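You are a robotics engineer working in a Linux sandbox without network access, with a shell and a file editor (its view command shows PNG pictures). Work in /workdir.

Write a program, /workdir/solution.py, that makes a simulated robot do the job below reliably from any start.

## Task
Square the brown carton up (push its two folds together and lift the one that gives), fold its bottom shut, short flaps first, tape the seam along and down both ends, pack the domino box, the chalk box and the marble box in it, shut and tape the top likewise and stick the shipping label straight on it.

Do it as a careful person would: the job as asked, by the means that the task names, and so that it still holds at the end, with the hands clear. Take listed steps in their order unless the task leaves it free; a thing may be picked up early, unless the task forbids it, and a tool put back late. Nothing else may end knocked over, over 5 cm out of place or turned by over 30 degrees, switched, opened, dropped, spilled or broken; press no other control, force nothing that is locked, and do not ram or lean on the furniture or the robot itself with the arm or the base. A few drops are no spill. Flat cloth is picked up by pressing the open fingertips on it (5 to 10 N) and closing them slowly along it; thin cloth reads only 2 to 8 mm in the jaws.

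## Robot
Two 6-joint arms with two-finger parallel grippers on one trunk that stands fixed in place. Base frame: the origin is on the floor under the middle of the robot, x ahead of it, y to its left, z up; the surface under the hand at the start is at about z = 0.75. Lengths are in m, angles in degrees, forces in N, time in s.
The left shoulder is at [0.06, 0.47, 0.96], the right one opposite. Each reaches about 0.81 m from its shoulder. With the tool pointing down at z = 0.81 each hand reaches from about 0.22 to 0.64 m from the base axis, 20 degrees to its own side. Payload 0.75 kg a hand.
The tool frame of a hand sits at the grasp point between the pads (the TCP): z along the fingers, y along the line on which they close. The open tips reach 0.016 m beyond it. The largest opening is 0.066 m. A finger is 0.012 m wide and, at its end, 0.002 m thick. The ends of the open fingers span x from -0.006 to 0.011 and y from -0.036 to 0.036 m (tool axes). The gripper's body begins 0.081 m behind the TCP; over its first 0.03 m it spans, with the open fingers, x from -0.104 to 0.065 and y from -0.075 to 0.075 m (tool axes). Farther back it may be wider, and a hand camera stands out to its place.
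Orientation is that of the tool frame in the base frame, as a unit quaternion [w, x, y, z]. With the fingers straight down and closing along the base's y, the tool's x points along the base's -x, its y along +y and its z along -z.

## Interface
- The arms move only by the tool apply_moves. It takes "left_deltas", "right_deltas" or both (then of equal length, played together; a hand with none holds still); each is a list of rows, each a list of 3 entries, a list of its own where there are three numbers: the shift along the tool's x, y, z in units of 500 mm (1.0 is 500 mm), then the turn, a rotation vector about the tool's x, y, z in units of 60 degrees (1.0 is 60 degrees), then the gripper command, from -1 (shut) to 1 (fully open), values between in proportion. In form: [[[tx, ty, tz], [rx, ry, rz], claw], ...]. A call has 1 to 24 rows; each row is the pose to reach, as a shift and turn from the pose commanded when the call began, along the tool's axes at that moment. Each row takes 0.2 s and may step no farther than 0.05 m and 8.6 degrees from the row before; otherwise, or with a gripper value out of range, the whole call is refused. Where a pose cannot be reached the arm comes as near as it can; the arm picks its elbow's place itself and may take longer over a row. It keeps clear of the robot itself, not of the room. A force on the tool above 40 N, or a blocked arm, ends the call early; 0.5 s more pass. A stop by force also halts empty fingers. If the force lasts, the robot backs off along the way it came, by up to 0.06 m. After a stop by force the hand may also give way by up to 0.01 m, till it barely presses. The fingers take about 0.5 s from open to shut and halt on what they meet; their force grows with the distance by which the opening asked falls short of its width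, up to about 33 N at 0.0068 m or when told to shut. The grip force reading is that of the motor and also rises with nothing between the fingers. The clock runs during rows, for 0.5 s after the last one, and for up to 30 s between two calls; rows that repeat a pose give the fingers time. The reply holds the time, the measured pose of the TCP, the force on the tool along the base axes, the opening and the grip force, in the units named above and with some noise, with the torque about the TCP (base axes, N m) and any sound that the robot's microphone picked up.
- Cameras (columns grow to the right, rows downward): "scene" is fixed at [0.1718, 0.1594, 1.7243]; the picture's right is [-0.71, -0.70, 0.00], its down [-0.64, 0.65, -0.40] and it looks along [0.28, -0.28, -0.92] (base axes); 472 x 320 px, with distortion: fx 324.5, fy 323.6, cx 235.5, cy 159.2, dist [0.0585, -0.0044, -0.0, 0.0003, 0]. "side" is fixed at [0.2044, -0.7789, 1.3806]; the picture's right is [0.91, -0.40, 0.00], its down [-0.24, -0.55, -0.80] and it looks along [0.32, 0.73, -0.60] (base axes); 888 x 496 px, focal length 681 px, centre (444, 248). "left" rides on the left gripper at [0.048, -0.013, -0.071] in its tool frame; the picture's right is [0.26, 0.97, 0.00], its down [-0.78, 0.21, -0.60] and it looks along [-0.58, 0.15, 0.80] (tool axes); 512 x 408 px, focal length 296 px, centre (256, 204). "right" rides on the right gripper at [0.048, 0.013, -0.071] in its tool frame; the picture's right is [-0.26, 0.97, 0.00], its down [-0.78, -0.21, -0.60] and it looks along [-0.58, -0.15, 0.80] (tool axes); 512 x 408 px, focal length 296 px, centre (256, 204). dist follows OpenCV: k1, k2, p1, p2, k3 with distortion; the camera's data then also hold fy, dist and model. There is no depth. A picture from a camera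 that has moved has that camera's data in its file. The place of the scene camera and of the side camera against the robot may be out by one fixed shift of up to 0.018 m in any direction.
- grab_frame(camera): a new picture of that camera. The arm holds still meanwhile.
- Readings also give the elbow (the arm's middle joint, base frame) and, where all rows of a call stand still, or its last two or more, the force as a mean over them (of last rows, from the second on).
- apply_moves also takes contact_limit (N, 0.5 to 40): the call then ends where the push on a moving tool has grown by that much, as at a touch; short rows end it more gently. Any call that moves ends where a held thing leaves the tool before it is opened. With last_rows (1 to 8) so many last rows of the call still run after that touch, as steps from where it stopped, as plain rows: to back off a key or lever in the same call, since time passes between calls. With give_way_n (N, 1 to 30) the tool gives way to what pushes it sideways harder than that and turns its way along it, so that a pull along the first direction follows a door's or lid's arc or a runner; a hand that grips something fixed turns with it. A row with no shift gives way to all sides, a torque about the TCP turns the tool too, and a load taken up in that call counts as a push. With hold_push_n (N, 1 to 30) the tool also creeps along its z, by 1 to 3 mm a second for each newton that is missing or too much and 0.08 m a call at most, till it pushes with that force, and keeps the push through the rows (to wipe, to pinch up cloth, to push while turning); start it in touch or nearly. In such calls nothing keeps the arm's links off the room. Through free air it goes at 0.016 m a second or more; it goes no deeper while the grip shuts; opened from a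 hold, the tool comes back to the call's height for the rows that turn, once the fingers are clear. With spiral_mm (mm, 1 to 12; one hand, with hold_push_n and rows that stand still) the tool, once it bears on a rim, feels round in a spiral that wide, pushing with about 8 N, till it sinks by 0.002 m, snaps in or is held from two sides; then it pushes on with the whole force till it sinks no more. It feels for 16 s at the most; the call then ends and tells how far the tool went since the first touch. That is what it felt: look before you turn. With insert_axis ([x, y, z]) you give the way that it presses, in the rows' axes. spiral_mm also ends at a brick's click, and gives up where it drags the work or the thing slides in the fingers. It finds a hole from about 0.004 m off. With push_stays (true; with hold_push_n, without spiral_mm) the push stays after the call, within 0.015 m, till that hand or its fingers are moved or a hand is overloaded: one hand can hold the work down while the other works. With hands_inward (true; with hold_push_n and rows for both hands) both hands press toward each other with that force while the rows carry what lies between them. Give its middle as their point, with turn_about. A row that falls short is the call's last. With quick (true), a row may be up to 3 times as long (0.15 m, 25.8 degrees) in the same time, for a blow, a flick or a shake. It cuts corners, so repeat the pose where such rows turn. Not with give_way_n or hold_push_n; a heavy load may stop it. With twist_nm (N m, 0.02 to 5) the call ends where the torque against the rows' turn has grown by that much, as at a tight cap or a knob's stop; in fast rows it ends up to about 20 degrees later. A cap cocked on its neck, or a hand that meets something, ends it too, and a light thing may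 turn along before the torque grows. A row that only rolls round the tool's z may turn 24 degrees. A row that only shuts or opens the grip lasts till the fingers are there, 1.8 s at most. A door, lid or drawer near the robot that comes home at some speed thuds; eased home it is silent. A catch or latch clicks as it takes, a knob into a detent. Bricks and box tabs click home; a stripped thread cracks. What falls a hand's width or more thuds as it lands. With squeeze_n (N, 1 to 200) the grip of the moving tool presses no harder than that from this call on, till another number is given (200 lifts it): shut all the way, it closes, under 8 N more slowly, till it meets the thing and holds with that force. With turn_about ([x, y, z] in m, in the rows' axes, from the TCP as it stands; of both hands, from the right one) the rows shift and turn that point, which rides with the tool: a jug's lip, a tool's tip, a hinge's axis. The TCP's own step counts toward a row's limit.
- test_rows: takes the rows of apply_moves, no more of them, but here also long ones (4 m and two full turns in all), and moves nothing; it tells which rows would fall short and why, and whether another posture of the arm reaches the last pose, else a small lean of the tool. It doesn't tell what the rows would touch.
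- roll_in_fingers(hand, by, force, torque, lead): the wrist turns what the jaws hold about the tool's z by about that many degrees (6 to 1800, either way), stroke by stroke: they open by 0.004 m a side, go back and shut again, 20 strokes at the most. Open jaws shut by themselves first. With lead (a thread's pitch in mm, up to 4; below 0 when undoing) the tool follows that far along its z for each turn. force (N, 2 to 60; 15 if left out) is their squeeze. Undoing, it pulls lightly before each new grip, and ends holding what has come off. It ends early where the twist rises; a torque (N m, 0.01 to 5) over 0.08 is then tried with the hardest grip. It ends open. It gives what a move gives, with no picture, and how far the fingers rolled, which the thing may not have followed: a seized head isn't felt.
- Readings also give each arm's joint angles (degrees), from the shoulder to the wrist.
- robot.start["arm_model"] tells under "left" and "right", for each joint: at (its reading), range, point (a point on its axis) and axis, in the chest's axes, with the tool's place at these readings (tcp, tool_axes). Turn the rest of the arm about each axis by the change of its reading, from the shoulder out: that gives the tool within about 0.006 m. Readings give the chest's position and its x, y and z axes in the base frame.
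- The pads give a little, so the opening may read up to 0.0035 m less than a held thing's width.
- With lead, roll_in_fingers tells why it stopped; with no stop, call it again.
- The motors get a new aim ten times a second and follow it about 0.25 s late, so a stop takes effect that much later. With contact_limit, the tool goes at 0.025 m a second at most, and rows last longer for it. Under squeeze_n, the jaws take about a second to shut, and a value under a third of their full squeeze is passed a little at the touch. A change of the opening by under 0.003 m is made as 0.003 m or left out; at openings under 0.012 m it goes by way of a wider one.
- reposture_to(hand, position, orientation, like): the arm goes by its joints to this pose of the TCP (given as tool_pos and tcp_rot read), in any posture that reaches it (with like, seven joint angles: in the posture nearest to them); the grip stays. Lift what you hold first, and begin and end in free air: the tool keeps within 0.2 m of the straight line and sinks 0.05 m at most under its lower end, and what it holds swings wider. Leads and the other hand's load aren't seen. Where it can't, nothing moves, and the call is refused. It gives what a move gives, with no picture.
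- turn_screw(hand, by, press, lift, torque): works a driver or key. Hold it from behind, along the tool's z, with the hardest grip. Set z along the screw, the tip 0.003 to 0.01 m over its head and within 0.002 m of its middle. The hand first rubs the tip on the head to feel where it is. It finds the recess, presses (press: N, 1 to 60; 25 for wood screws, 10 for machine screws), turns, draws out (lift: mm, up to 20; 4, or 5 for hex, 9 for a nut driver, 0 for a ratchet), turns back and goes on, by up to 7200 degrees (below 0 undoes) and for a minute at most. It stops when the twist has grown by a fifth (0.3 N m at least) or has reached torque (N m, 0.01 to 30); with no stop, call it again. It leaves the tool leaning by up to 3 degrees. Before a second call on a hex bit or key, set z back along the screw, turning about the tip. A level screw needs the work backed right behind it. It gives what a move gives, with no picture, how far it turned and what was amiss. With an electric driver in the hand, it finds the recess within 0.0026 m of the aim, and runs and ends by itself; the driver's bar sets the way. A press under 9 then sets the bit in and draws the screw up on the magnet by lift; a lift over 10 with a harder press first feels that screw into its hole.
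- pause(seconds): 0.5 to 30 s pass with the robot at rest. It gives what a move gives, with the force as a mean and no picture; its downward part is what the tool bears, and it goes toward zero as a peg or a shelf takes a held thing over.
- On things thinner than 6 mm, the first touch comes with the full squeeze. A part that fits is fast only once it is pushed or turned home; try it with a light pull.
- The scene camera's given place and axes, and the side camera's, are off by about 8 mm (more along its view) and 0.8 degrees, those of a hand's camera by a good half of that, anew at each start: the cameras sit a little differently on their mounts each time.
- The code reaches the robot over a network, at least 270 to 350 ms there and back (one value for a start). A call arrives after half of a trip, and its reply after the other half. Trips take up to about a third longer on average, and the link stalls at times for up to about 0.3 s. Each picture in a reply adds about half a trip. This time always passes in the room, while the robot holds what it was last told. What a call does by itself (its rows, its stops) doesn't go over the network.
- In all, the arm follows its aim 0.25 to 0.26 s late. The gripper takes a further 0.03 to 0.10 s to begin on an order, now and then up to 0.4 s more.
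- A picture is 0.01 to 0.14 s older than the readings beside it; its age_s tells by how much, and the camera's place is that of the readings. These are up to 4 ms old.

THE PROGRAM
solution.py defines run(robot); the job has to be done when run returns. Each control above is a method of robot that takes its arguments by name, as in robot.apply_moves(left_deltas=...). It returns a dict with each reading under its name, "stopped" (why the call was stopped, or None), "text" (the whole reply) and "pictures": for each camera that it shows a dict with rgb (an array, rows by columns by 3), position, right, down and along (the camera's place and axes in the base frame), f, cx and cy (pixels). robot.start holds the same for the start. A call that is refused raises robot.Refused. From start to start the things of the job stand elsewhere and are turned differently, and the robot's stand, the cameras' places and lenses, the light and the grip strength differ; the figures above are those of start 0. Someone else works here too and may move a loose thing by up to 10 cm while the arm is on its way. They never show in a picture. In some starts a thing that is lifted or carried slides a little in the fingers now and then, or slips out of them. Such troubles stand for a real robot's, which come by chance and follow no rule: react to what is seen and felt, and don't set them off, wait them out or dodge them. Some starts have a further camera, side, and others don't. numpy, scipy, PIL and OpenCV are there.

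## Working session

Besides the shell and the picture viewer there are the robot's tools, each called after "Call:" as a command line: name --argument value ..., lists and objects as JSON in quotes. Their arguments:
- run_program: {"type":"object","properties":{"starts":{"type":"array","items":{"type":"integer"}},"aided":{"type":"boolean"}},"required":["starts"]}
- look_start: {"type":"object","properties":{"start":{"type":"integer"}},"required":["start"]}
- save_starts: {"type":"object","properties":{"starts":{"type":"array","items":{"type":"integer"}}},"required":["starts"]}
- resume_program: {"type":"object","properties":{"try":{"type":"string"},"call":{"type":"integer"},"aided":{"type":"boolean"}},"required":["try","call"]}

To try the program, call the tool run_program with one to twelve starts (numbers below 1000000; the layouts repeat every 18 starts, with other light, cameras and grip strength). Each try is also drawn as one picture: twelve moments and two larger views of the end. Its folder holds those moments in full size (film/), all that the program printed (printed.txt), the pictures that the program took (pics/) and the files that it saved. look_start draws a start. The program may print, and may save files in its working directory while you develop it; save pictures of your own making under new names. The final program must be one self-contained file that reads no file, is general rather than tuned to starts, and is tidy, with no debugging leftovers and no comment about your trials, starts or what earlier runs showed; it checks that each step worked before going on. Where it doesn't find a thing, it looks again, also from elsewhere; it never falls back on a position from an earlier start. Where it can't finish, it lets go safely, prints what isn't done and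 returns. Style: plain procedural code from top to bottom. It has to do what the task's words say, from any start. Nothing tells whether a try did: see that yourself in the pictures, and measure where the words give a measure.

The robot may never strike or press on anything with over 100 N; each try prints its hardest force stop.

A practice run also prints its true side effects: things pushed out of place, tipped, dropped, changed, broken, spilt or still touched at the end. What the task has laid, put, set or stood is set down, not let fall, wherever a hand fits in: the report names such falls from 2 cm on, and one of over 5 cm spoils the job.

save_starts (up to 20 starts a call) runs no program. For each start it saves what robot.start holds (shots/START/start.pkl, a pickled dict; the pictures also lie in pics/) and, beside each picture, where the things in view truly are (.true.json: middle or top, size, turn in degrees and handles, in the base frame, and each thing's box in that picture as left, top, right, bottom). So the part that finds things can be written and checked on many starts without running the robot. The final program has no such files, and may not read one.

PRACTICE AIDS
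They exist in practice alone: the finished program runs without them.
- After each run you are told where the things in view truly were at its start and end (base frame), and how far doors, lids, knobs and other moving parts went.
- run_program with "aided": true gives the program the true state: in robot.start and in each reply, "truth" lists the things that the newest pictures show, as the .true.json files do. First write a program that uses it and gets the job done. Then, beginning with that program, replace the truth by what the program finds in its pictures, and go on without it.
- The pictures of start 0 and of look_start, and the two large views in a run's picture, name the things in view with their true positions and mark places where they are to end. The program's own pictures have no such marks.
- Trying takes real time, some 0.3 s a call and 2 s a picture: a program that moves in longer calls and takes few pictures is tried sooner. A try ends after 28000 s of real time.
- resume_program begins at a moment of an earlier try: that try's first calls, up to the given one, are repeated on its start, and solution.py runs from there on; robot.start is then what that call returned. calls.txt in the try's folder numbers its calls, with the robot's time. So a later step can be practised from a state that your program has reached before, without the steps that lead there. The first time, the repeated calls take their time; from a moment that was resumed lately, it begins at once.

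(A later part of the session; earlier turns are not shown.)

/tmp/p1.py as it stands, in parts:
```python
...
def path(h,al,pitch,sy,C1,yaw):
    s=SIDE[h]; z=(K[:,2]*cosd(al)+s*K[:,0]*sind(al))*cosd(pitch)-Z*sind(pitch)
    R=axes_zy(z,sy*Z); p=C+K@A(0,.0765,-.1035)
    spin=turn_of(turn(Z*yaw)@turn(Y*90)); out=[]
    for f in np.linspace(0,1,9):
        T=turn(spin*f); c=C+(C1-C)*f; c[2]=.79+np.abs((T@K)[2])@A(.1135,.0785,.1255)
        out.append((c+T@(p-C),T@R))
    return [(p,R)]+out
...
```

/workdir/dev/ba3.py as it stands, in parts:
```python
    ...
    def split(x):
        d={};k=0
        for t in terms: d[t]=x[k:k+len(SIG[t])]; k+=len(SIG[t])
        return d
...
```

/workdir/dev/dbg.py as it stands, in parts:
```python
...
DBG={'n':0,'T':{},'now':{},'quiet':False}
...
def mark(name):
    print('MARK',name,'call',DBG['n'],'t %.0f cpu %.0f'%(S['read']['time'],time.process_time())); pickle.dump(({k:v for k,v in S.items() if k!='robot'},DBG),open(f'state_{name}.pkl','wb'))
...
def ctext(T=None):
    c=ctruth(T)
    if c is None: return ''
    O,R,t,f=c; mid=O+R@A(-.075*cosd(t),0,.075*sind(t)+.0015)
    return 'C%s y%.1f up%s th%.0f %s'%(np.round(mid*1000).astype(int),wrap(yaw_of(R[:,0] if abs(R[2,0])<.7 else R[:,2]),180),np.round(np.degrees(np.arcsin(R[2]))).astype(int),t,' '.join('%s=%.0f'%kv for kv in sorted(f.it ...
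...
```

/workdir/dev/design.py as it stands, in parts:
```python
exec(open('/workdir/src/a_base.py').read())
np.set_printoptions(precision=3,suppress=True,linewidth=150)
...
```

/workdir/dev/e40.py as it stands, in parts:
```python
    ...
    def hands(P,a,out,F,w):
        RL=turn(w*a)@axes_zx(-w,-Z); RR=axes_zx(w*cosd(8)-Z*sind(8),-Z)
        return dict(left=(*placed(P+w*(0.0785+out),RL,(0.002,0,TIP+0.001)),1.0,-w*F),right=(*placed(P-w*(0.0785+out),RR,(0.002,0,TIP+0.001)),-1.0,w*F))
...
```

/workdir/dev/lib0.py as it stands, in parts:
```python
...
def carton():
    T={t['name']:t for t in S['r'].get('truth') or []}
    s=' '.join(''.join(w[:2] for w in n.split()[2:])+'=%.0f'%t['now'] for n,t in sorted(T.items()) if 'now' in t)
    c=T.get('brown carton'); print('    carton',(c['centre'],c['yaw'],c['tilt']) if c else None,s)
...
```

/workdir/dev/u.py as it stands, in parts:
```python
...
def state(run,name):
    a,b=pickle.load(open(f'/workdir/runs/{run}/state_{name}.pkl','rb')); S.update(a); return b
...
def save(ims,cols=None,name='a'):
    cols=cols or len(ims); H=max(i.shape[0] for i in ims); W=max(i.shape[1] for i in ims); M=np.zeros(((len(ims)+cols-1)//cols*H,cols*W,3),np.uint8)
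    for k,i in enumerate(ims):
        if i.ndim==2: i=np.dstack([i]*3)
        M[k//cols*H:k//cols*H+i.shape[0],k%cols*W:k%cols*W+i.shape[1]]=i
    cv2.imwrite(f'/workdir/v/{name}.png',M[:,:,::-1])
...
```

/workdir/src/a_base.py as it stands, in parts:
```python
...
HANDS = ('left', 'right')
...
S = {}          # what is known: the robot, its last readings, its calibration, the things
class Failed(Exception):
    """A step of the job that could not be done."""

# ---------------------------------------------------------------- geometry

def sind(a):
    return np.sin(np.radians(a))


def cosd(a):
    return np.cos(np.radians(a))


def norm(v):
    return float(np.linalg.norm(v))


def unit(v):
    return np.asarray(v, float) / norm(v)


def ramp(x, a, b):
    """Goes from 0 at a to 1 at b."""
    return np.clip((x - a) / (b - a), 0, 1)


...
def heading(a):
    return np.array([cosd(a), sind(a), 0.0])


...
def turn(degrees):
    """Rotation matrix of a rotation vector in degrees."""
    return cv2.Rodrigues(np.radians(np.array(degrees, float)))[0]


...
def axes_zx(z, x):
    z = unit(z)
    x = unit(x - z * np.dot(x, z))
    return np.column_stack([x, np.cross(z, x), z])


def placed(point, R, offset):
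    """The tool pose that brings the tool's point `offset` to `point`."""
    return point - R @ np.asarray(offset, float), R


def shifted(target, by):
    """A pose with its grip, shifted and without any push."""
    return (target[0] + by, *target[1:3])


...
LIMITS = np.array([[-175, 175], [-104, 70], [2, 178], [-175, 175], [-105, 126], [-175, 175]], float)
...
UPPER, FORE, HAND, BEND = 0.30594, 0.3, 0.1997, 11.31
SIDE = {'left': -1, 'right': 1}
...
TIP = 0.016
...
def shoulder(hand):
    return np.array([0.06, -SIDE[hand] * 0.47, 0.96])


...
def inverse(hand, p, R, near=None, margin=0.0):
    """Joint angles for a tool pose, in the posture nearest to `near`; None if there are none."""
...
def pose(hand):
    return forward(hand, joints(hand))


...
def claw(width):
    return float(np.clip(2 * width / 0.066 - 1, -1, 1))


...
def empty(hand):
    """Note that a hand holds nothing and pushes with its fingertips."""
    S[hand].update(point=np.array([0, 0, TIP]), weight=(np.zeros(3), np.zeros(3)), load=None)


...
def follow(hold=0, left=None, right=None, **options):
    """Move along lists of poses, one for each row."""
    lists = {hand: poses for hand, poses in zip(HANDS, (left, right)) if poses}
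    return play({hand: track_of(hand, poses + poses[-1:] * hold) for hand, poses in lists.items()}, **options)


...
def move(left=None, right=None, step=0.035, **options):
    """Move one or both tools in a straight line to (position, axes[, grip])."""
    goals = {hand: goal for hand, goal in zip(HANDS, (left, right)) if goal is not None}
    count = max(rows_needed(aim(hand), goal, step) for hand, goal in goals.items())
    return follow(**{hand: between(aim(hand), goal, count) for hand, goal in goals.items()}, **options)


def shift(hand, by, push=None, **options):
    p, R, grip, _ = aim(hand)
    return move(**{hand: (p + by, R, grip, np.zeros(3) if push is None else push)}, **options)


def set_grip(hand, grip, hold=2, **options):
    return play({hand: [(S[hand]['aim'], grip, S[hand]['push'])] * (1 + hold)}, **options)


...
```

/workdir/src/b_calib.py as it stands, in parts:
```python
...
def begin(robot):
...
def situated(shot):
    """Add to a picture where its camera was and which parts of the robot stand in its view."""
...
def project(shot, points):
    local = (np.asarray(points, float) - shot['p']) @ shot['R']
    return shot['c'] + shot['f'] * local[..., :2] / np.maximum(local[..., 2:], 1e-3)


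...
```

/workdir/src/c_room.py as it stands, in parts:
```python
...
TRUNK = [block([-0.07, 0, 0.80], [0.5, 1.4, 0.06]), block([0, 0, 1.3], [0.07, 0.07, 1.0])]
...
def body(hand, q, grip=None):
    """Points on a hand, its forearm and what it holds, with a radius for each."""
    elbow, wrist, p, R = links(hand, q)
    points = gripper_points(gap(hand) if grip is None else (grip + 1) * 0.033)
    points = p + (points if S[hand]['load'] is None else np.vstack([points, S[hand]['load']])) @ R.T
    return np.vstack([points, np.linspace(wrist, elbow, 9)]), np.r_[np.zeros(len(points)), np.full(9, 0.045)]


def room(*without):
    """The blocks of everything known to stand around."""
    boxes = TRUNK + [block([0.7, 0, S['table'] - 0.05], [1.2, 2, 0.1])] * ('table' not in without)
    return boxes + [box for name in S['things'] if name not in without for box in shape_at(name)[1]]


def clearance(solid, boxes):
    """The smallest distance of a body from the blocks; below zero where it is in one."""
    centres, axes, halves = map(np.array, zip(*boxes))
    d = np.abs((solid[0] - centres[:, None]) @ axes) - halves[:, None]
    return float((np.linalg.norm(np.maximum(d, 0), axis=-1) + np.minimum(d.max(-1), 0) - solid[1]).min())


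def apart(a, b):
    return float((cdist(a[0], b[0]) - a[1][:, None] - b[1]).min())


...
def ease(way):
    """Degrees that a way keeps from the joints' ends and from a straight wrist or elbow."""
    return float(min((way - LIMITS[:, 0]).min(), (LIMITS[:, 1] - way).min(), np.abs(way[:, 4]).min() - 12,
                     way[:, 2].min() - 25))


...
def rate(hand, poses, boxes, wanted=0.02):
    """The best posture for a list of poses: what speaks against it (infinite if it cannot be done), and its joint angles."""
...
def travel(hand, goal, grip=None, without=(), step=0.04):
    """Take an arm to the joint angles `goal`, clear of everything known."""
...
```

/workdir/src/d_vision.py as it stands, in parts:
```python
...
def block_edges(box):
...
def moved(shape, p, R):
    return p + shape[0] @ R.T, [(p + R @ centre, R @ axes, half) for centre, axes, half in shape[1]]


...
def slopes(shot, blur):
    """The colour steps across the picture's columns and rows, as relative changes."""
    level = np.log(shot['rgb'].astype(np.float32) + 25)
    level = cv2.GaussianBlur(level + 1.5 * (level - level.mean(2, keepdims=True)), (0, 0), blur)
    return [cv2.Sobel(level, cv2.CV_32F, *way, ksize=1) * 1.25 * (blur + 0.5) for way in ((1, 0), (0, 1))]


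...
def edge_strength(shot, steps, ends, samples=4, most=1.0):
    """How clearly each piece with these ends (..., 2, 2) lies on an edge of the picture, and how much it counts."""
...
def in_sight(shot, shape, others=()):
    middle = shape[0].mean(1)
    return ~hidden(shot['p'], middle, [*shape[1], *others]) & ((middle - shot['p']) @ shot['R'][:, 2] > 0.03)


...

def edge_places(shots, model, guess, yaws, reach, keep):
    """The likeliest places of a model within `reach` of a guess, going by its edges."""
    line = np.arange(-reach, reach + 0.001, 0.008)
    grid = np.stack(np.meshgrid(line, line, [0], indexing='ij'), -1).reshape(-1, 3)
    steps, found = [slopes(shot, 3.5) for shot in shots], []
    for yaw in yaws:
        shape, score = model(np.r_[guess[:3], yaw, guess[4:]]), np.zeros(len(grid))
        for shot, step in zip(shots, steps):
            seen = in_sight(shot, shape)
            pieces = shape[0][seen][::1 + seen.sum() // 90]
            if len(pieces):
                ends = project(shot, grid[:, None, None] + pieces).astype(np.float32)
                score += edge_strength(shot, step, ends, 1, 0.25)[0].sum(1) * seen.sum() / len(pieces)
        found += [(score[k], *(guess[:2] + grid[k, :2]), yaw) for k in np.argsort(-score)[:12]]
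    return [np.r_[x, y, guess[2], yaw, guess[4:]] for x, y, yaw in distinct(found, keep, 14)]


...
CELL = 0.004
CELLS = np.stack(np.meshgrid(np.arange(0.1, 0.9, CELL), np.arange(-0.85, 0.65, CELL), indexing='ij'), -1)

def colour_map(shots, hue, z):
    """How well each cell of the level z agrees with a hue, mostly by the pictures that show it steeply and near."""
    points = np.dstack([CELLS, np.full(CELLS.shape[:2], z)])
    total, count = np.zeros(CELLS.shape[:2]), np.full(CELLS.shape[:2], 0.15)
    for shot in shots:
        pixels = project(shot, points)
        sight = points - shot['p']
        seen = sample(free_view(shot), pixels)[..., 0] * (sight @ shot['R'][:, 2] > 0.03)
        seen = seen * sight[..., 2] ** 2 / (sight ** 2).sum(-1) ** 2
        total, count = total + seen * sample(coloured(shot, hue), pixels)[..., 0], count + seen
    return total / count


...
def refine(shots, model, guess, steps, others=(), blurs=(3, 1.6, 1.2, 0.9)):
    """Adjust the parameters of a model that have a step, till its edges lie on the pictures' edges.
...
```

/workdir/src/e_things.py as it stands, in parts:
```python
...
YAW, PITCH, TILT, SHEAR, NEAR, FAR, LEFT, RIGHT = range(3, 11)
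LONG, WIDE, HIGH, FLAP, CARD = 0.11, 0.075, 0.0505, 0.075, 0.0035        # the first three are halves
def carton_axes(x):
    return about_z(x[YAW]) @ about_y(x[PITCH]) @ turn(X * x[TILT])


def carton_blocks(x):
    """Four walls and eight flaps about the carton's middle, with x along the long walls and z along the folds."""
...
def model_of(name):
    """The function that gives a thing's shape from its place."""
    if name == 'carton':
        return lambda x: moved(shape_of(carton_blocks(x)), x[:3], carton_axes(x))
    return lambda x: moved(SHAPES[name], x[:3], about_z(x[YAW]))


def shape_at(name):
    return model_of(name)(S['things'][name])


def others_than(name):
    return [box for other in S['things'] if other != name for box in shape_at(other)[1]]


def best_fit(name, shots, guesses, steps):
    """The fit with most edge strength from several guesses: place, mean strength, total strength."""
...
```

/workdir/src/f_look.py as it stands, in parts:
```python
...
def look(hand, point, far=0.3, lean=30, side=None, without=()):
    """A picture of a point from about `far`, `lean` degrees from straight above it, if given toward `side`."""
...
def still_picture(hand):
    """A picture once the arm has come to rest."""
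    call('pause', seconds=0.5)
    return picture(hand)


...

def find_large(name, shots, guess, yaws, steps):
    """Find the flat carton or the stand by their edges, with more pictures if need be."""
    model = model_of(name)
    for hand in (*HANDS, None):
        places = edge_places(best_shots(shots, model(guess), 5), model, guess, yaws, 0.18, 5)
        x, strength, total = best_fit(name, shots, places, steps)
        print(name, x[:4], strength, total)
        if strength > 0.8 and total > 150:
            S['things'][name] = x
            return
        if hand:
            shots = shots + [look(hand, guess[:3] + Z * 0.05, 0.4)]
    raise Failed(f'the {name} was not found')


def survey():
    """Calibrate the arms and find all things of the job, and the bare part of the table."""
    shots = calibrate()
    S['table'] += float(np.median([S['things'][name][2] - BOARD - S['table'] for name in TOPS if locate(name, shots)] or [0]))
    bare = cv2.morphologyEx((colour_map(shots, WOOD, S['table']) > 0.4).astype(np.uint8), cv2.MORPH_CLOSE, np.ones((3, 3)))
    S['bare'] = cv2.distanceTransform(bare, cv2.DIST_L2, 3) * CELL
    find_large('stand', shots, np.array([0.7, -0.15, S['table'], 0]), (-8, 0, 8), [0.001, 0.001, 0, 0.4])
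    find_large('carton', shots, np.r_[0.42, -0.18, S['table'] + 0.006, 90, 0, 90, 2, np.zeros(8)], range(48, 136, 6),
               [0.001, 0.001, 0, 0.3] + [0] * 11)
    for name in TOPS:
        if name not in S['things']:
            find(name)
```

```bash
cd /workdir
python - <<'E'
p='/workdir/src/d_vision.py'; s=open(p).read()
s=s.replace('''def edge_places(shots, model, guess, yaws, reach, keep):
    """The likeliest places of a model within `reach` of a guess, going by its edges."""
    line = np.arange(-reach, reach + 0.001, 0.008)
    grid = np.stack(np.meshgrid(line, line, [0], indexing='ij'), -1).reshape(-1, 3)
''','''def edge_places(shots, model, guess, yaws, reach, keep, bare=0.0):
    """The likeliest places of a model within `reach` of a guess and with so much bare table round, going by its edges."""
    line = np.arange(-reach, reach + 0.001, 0.008)
    grid = np.stack(np.meshgrid(line, line, [0], indexing='ij'), -1).reshape(-1, 3)
    grid = grid[bare_round(guess[:3] + grid) >= bare] if bare else grid
''')
s=s.replace('''def colour_map(''','''def bare_round(points):
    """How far the table is bare, or covered by the carton alone, round each point."""
    cells = np.clip(np.round((points[..., :2] - CELLS[0, 0]) / CELL).astype(int), 0, np.array(CELLS.shape[:2]) - 1)
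    return S['bare'][cells[..., 0], cells[..., 1]]


def colour_map(''')
open(p,'w').write(s)
p='/workdir/src/f_look.py'; s=open(p).read()
s=s.replace("def find_large(name, shots, guess, yaws, steps):","def find_large(name, shots, guess, yaws, steps, bare=0.0):").replace("model, guess, yaws, 0.18, 5)","model, guess, yaws, 0.18, 5, bare)")
s=s.replace("[0.001, 0.001, 0, 0.3] + [0] * 11)","[0.001, 0.001, 0, 0.3] + [0] * 11, 0.085)").replace("        print(name, x[:4], strength, total)\n","")
s+='''

def flap_angle(shots, x, k, angles):
    """The angle at which one flap of the carton agrees best with the pictures."""
    steps, scores = [slopes(shot, 1.6) for shot in shots], []
    for angle in angles:
        blocks = moved((np.zeros(3), carton_blocks(np.r_[x[:k], angle, x[k + 1:]])), x[:3], carton_axes(x))[1]
        shape = block_edges(blocks[k - NEAR + 4]), blocks
        found = [edge_strength(shot, step, project(shot, shape[0][in_sight(shot, shape)])) for shot, step in zip(shots, steps)]
        scores.append(sum((strength - 0.6 * seen).sum() for strength, seen in found))
    return angles[int(np.argmax(scores))]


def see_carton(hands=HANDS, flaps=(), shear=False, guesses=(), reach=0.12):
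    """Look at the carton and correct its place, the angles of the given flaps and, if asked, that of its walls."""
    model, x = model_of('carton'), S['things']['carton']
    middle = x[:3] + Z * 0.03
    steps = np.r_[0.001, 0.001, 0.0004, 0.4, 0, 0, 0.6 * shear, [1.0 * (k in flaps) for k in range(NEAR, NEAR + 8)]]
    shots = [look(hand, middle, 0.34, 35, unit([-0.3, -SIDE[hand], 0])) for hand in hands]
    for side in (-X, None, None):
        places = [x, *guesses] + (edge_places(shots, model, x, x[YAW] + np.arange(-18, 19, 6), reach, 3) if reach else [])
        found = best_fit('carton', shots, places, steps)[0]
        for k in flaps:
            found[k] = flap_angle(shots, found, k, np.arange(-72, 112, 3))
        found, strength, total = refine(shots, model, found, steps, others_than('carton'), (1.6, 1.2, 0.9))
        if strength > 0.9 and total > 100:
            S['things']['carton'] = found
            return shots
        shots.append(look(hands[len(shots) % len(hands)], middle, 0.4, 10 * len(shots), side))
    raise Failed('the carton was not seen where it should be')
'''
open(p,'w').write(s)
p='/workdir/src/a_base.py'; s=open(p).read()
s=s.replace('''def set_grip(''','''def sweep(poses_at, a, b, step, **options):
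    """Move along the poses that a function gives by hand, for values from a to b."""
    poses = [poses_at(value) for value in np.linspace(a, b, int(abs(b - a) / step + 0.99) + 1)[1:]]
    return follow(**{hand: [both[hand] for both in poses] for hand in poses[0]}, **options)


def move_exactly(step=0.004, **goals):
    """Move to poses in free air and make up for what the arms fall short. Gives that extra way by hand."""
    extra = {hand: np.zeros(3) for hand in goals}
    for _ in range(3):
        move(**{hand: shifted(goal, extra[hand]) for hand, goal in goals.items()}, step=step, hold=1)
        misses = {hand: goal[0] - pose(hand)[0] for hand, goal in goals.items()}
        if max(map(norm, misses.values())) < 0.0012:
            break
        extra = {hand: np.clip(extra[hand] + 0.7 * misses[hand], -0.006, 0.006) for hand in goals}
    return extra


def set_grip(''')
s=s.replace('''# ---------------------------------------------------------------- geometry
''','''def check(condition, complaint):
    if not condition:
        raise Failed(complaint)


# ---------------------------------------------------------------- geometry
''')
open(p,'w').write(s)
E
cat > src/g_square.py <<'E'


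# ---------------------------------------------------------------- squaring the carton up

CORNER = {'left': np.array([-0.003, 0, TIP]), 'right': np.array([0.008, 0, TIP])}      # the tips' edges that face each other


def lying(foot, yaw, angle):
    """The place of the carton that lies on the long wall whose middle is at `foot`."""
    middle = foot - heading(yaw) * WIDE * cosd(angle) + Z * (CARD + WIDE * sind(angle))
    return np.r_[middle, yaw, 0, 90, angle, np.zeros(8)]


def foot_of(x):
    return np.r_[(x[:3] + heading(x[YAW]) * WIDE * cosd(x[SHEAR]))[:2], S['table']]


def on_fold(hand, foot, yaw, angle, plan, out=0.0, up=0.0, force=0.0):
    """A hand's pose on its fold of the lying carton. The left one presses along the table, the right one toward it."""
    u, (_, aside, slant) = heading(yaw), plan
    foot = foot - np.cross(u, Z) * aside
    if hand == 'left':
        lean = 12 + 35 * ramp(angle, 45, 88)
        R = turn(u * -slant * ramp(angle, 88, 45)) @ axes_zx(-Z * cosd(lean) - u * sind(lean), u)
        point = foot + u * (LONG + out + 0.002 * ramp(angle, 40, 70)) + Z * (0.004 + 0.0055 * ramp(angle, 45, 75) + up)
        return (*placed(point, R, CORNER[hand]), -1.0, -u * force)
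    lean, wall = 12 * ramp(angle, 90, 40), Z * sind(angle) - u * cosd(angle)
    point = foot - u * (LONG + out) + wall * 2 * WIDE + Z * (CARD + 0.0005 + up)
    push = force * unit(u * LONG - wall * WIDE) - wall * force * ramp(angle, 70, 90) * ramp(angle, 160, 100)
    return (*placed(point, axes_zx(u * sind(lean) - Z * cosd(lean), u), CORNER[hand]), claw(0.03), push)


def opening(x, angle, plan, **how):
    """Both hands' poses while the carton opens; the plan begins with the share of the way that the left one makes."""
    foot = foot_of(x) - heading(x[YAW]) * plan[0] * 2 * WIDE * (cosd(x[SHEAR]) - cosd(min(angle, 86)))
    return {hand: on_fold(hand, foot, x[YAW], angle, plan, **how) for hand in HANDS}, foot


def plan_opening(x):
    boxes, best = room('carton', 'table'), (np.inf, None, None)
    for plan in [(share, aside, slant) for slant in (0, 12, 24, 36) for aside in (0, 0.03, -0.03) for share in (1, 0.7, 0.4, 0.1)]:
        price = 0.3 * (1 - plan[0]) + 12 * abs(plan[1]) + plan[2] / 60
        poses = [opening(x, x[SHEAR], plan, out=0.012, up=up)[0] for up in (0.07, 0)] + [opening(x, a, plan)[0] for a in (45, 65, 76, 88)]
        if price < best[0]:
            rated = {'left': rate('left', [both['left'] for both in poses], boxes, 0.012),
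                     'right': rate('right', [both['right'] for both in poses + [opening(x, 135, plan)[0]]], boxes, 0.012)}
            best = min(best, (price + rated['left'][0] + rated['right'][0], plan, rated), key=lambda entry: entry[0])
    check(best[1], 'the hands cannot get at the folds of the carton')
    return best[1], {hand: way[0] for hand, (_, way) in best[2].items()}


def overbend(foot, yaw, plan, start, goal, extra):
    """Bend the walls on past square with the right hand and hold them there, so that they stay square."""
    def bent(angle, force=7.5, **how):
        p, *rest = on_fold('right', foot, yaw, angle, plan, force=force, **how)
        return dict(right=(p + extra, *rest))

    sweep(bent, start, goal, 4, hold=1)
    call('pause', seconds=8)
    sweep(lambda a: bent(a, 6 * ramp(a, goal - 45, goal), up=0.012 * ramp(a, goal - 10, goal - 40),
                         out=0.012 * ramp(a, goal - 25, goal - 55)), goal, 72, 5)
    shift('right', Z * 0.05)


def open_carton(height):
    """Push the folds together and lift the right one. `height` is added to the right tip's. False if it stays flat."""
    for _ in range(3):
        x = S['things']['carton']
        plan, first = plan_opening(x)
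        for hand in HANDS:
            travel(hand, first[hand], opening(x, x[SHEAR], plan)[0][hand][2])
        see_carton_again([still_picture(hand) for hand in HANDS])
        if norm(S['things']['carton'][:2] - x[:2]) < 0.006:
            break
    x = S['things']['carton']
    start = opening(x, x[SHEAR], plan, out=0.007)[0]
    move(**opening(x, x[SHEAR], plan, out=0.012, up=0.012)[0], step=0.02)
    extra = move_exactly(left=start['left'], right=shifted(start['right'], Z * height))

    def both(angle, force, lift=0.0):
        poses = opening(x, angle, plan, force=force)[0]
        extra_up = {'left': 0, 'right': lift + height * ramp(angle, 30, 10)}
        return {hand: (p + Z * (extra[hand][2] + extra_up[hand]), *rest) for hand, (p, *rest) in poses.items()}

    move(**both(x[SHEAR], 4), step=0.003, hold=1)
    if x[SHEAR] < 10:
        move(**both(x[SHEAR], 6, 0.012), step=0.004)
        move(**both(x[SHEAR], 17, 0.016), step=0.001, hold=2)
        move(**both(13, 17), step=0.004, hold=2)
    sweep(lambda angle: both(angle, 13), max(13, x[SHEAR]), max(30, x[SHEAR] + 4), 4, hold=1)
    tips = [pose(hand)[0] + pose(hand)[1] @ CORNER[hand] for hand in HANDS]
    if not 0.345 < norm(tips[0] - tips[1]) < 0.3645 and x[SHEAR] < 26:
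        move(**both(x[SHEAR], 5), step=0.008)
        move(**opening(x, x[SHEAR], plan, out=0.012, up=0.004)[0], step=0.006)
        move(**opening(x, x[SHEAR], plan, out=0.012, up=0.07)[0])
        return False
    sweep(lambda angle: both(angle, 13 - 5.5 * ramp(angle, 45, 85)), max(30, x[SHEAR] + 4), 88, 3.5, hold=1)
    foot, u = opening(x, 88, plan)[1], heading(x[YAW])
    S['things']['carton'] = lying(foot, x[YAW], 90)
    shift('left', u * 0.012 + Z * 0.02, step=0.008)
    shift('left', u * 0.07 + Z * 0.17)
    overbend(foot, x[YAW], plan, 88, 135, Z * extra['right'][2])
    return True


def see_carton_again(shots):
    """Correct the carton's place, but not its form, from pictures that may show only a part of it."""
    x, model = S['things']['carton'], model_of('carton')
    places = [x] + edge_places(shots, model, x, x[YAW] + np.arange(-12, 13, 6), 0.12, 3)
    found, strength, total = best_fit('carton', shots, places, [0.001, 0.001, 0, 0.3] + [0] * 11)
    if strength > 0.9 and norm(found[:2] - x[:2]) < 0.006:
        S['things']['carton'] = found
    else:
        see_carton()


def square_up():
    for height in (0, 0.0015, -0.0015, 0.003, 0):
        x = S['things']['carton']
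        if x[SHEAR] < 60:
            open_carton(height)
        foot = foot_of(S['things']['carton'])
        see_carton(shear=True, guesses=[lying(foot, x[YAW], angle) for angle in (2, 20, 40, 60, 76, 104)])
        if S['things']['carton'][SHEAR] > 60:
            return
    raise Failed('the carton does not come square')
E
cat > dev/dry.py <<'E'
# dry.py eN.py run:mark [run:mark ...] [-v] : runs stages() of an experiment on a kinematic mock
import sys,os,traceback,builtins
exec(open('/workdir/dev/u.py').read())
os.makedirs('/tmp/dry',exist_ok=True); os.chdir('/tmp/dry')
exec(open('/workdir/dev/dbg.py').read()); exec(open('/workdir/dev/'+sys.argv[1]).read())
V='-v' in sys.argv; say=builtins.print
def where(): return '>'.join('%s:%d'%(x.name,x.lineno) for x in traceback.extract_stack()[:-2] if x.filename=='<string>' and x.name not in('<module>','follow','move','sweep','shift','swing_joints','stages','travel','move_exactly'))
def play(tracks,**o):
    worst={}; q5=99; lim=99; parts={n:shape_at(n)[1] for n in S['things'] if n!='carton' and n not in IGNORE}; parts['trunk']=TRUNK
    for k in range(max(map(len,tracks.values()))):
        for h,tr in tracks.items(): S[h]['aim'],S[h]['grip'],S[h]['push']=tr[min(k,len(tr)-1)]
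        B={h:body(h,S[h]['aim'],S[h]['grip']) for h in HANDS}
        for h in tracks:
            q=S[h]['aim']; q5=min(q5,abs(q[4])); lim=min(lim,(q-LIMITS[:,0]).min(),(LIMITS[:,1]-q).min(),q[2]-20)
            for n,b in parts.items(): worst[h[0]+':'+n]=min(worst.get(h[0]+':'+n,9),clearance(B[h],b))
        worst['arms']=min(worst.get('arms',9),apart(*B.values()))
    DBG['t']=DBG.get('t',0)+max(map(len,tracks.values()))*.2+1
    bad=' '.join('%s=%.0f'%(k,v*1000) for k,v in worst.items() if v<0.012)+(' q5=%.0f'%q5 if q5<17 and 'travel' not in str(traceback.extract_stack()) else '')+(' lim=%.0f'%lim if lim<6 else '')
    if bad.strip() or V: say('   ',where(),bad,[np.round(S[h]['aim']).astype(int).tolist() for h in tracks])
    return True
IGNORE=set()
def call(n,**k): return S['read']
def joints(h): return S[h]['aim']
def gap(h): return (S[h]['grip']+1)*.033
def sync(h): pass
def picture(h): return None
def see_carton_again(shots): pass
def see_carton(hands=HANDS,*a,**k):
    for hand in hands: look(hand,S['things']['carton'][:3]+Z*.03,0.34,35,unit([-0.3,-SIDE[hand],0]))
def locate(name,shots): return True
side=scene=mark=lambda *a,**k:None
if os.path.exists('/workdir/dev/mocks.py'): exec(open('/workdir/dev/mocks.py').read())
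for arg in sys.argv[2:]:
    if arg[0]=='-': continue
    r,m=arg.split(':'); S.clear(); state(r,m); DBG['t']=0; t0=time.process_time(); say(r)
    try: stages(); say('    ok, robot time %.0f cpu %.0f'%(DBG['t'],time.process_time()-t0))
    except Failed as e: say('    FAILED',[(x.name,x.lineno) for x in traceback.extract_tb(e.__traceback__)][2:],e)
E
cat > dev/e44.py <<'E'
_plan=plan_opening
def plan_opening(x):
    r=_plan(x); print('plan',r[0]); return r
def stages():
    square_up()
def run(robot):
    begin(robot); survey(); mark('survey')
    stages(); print(S['things']['carton'][:7],ctext()); mark('square')
E
cat > /tmp/mk_states.py <<'E'
exec(open('/workdir/dev/u.py').read())
for k in (1,7,0):
    b=state(f'009_start{k}','cal'); S['things']={}; S['table']=.75
    for h in HANDS: empty(h); S[h]['push']=np.zeros(3)
    sv=S.pop('survey')
    for i,s in enumerate(sv): s['other']=sv[i^1]['q']; situated(s)
    calibrate=lambda: sv
    survey(); pickle.dump((dict(S),b),open(f'/workdir/runs/009_start{k}/state_survey.pkl','wb'))
E
python /tmp/mk_states.py; echo "009_start0:survey 009_start1:survey 060_start2:survey 060_start3:survey 060_start4:survey 060_start5:survey 060_start6:survey 009_start7:survey 060_start8:survey" > dev/all.txt; python dev/dry.py e44.py $(cat dev/all.txt)
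```

```text
009_start0
    FAILED [('square_up', 121), ('open_carton', 69), ('plan_opening', 3), ('plan_opening', 48), ('check', 18)] the hands cannot get at the folds of the carton
009_start1
plan (1, 0.03, 0)
    square_up:121>open_carton:78 r:gun=8 [[49, 33, 104, 14, 35, -51], [27, 19, 131, 24, 27, 96]]
    square_up:121>open_carton:85 r:gun=10 [[50, 33, 102, 13, 36, -50], [28, 19, 130, 24, 27, 97]]
    ok, robot time 44 cpu 1
060_start2
    FAILED [('square_up', 121), ('open_carton', 69), ('plan_opening', 3), ('plan_opening', 48), ('check', 18)] the hands cannot get at the folds of the carton
060_start3
plan (0.7, 0, 0)
    ok, robot time 43 cpu 1
060_start4
    FAILED [('square_up', 121), ('open_carton', 69), ('plan_opening', 3), ('plan_opening', 48), ('check', 18)] the hands cannot get at the folds of the carton
060_start5
    FAILED [('square_up', 121), ('open_carton', 69), ('plan_opening', 3), ('plan_opening', 48), ('check', 18)] the hands cannot get at the folds of the carton
060_start6
plan (0.7, 0, 0)
    ok, robot time 44 cpu 1
009_start7
plan (0.7, 0, 12)
    square_up:121>open_carton:97 l:chalk box=12 [[42, 61, 59, 57, 40, -87], [23, 21, 89, 0, 71, 113]]
    ok, robot time 44 cpu 1
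060_start8
plan (0.4, 0.03, 0)
    ok, robot time 43 cpu 1
```

```bash
cd /workdir && cat > /tmp/t5.py <<'E'
exec(open('/workdir/dev/u.py').read())
ims=[]
for r in ('009_start0','060_start2','060_start4','060_start5'):
    S.clear(); state(r,'survey'); x=S['things']['carton']; print(r)
    for plan in ((1,.03,0),(.4,.03,24)):
        poses = [opening(x, x[SHEAR], plan, out=0.012, up=up)[0] for up in (0.07, 0)] + [opening(x, a, plan)[0] for a in (45, 65, 76, 88,135)]
        for h in HANDS:
            o=[]
            for P in poses[:6 if h=='left' else 7]:
                q=inverse(h,*P[h][:2],margin=4); w=P[h][0]-P[h][1][:,2]*HAND
                if q is None: o.append('far%.0f'%(1000*norm(w-shoulder(h))))
                else:
                    c=min((clearance(body(h,q,P[h][2]),shape_at(n)[1]),n[:4]) for n in S['things'] if n!='carton'); o.append('%s%.0f/e%.0f'%(c[1],c[0]*1000,ease(q[None])))
            print('  ',plan,h,*o)
    im=np.dstack([np.clip(S['bare']*20000,0,120).astype(np.uint8)]*3); im=cv2.resize(im,None,fx=2.5,fy=2.5)
    for n in S['things']:
        for a,b in (shape_at(n)[0][:,:,:2]-CELLS[0,0])/CELL*2.5: cv2.line(im,tuple(a[::-1].astype(int)),tuple(b[::-1].astype(int)),(255,255,0))
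    ims.append(im[::-1,::-1])
save(ims,2)
E
python /tmp/t5.py
```

```text
009_start0
   (1, 0.03, 0) left far615 far611 far626 far621 far621 far623
   (1, 0.03, 0) right gun158/e19 gun117/e1 gun184/e29 gun200/e26 gun205/e23 gun209/e21 gun238/e13
   (0.4, 0.03, 24) left labe44/e26 labe-2/e19 labe19/e17 labe10/e10 far586 far604
   (0.4, 0.03, 24) right gun158/e19 gun117/e1 gun190/e28 gun216/e20 gun230/e17 gun243/e15 chal224/e10
060_start2
   (1, 0.03, 0) left labe61/e11 labe12/e7 far618 far609 far608 far609
   (1, 0.03, 0) right gun96/e29 gun54/e14 gun119/e35 gun137/e44 gun143/e47 gun149/e50 gun195/e38
   (0.4, 0.03, 24) left chal63/e27 labe12/e19 chal19/e18 chal6/e15 chal3/e12 chal-3/e7
   (0.4, 0.03, 24) right gun96/e29 gun54/e14 gun132/e35 gun167/e44 gun184/e46 gun201/e41 chal233/e30
060_start4
   (1, 0.03, 0) left far650 far645 far659 far655 far655 far656
   (1, 0.03, 0) right gun169/e22 gun135/e4 gun196/e30 gun223/e32 gun227/e30 gun230/e27 gun243/e18
   (0.4, 0.03, 24) left chal78/e18 domi14/e12 chal21/e10 far601 far620 far639
   (0.4, 0.03, 24) right gun169/e22 gun135/e4 gun205/e30 gun231/e26 gun242/e23 gun252/e20 domi227/e14
060_start5
   (1, 0.03, 0) left far605 far600 far656 far640 far639 far640
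   (1, 0.03, 0) right gun127/e18 gun80/e13 gun156/e22 gun177/e26 gun182/e27 gun189/e30 stan220/e36
   (0.4, 0.03, 24) left far607 far604 far633 far589 domi23/e8 domi17/e2
   (0.4, 0.03, 24) right gun127/e18 gun80/e13 gun164/e26 stan206/e32 stan220/e34 stan232/e37 domi236/e38
```

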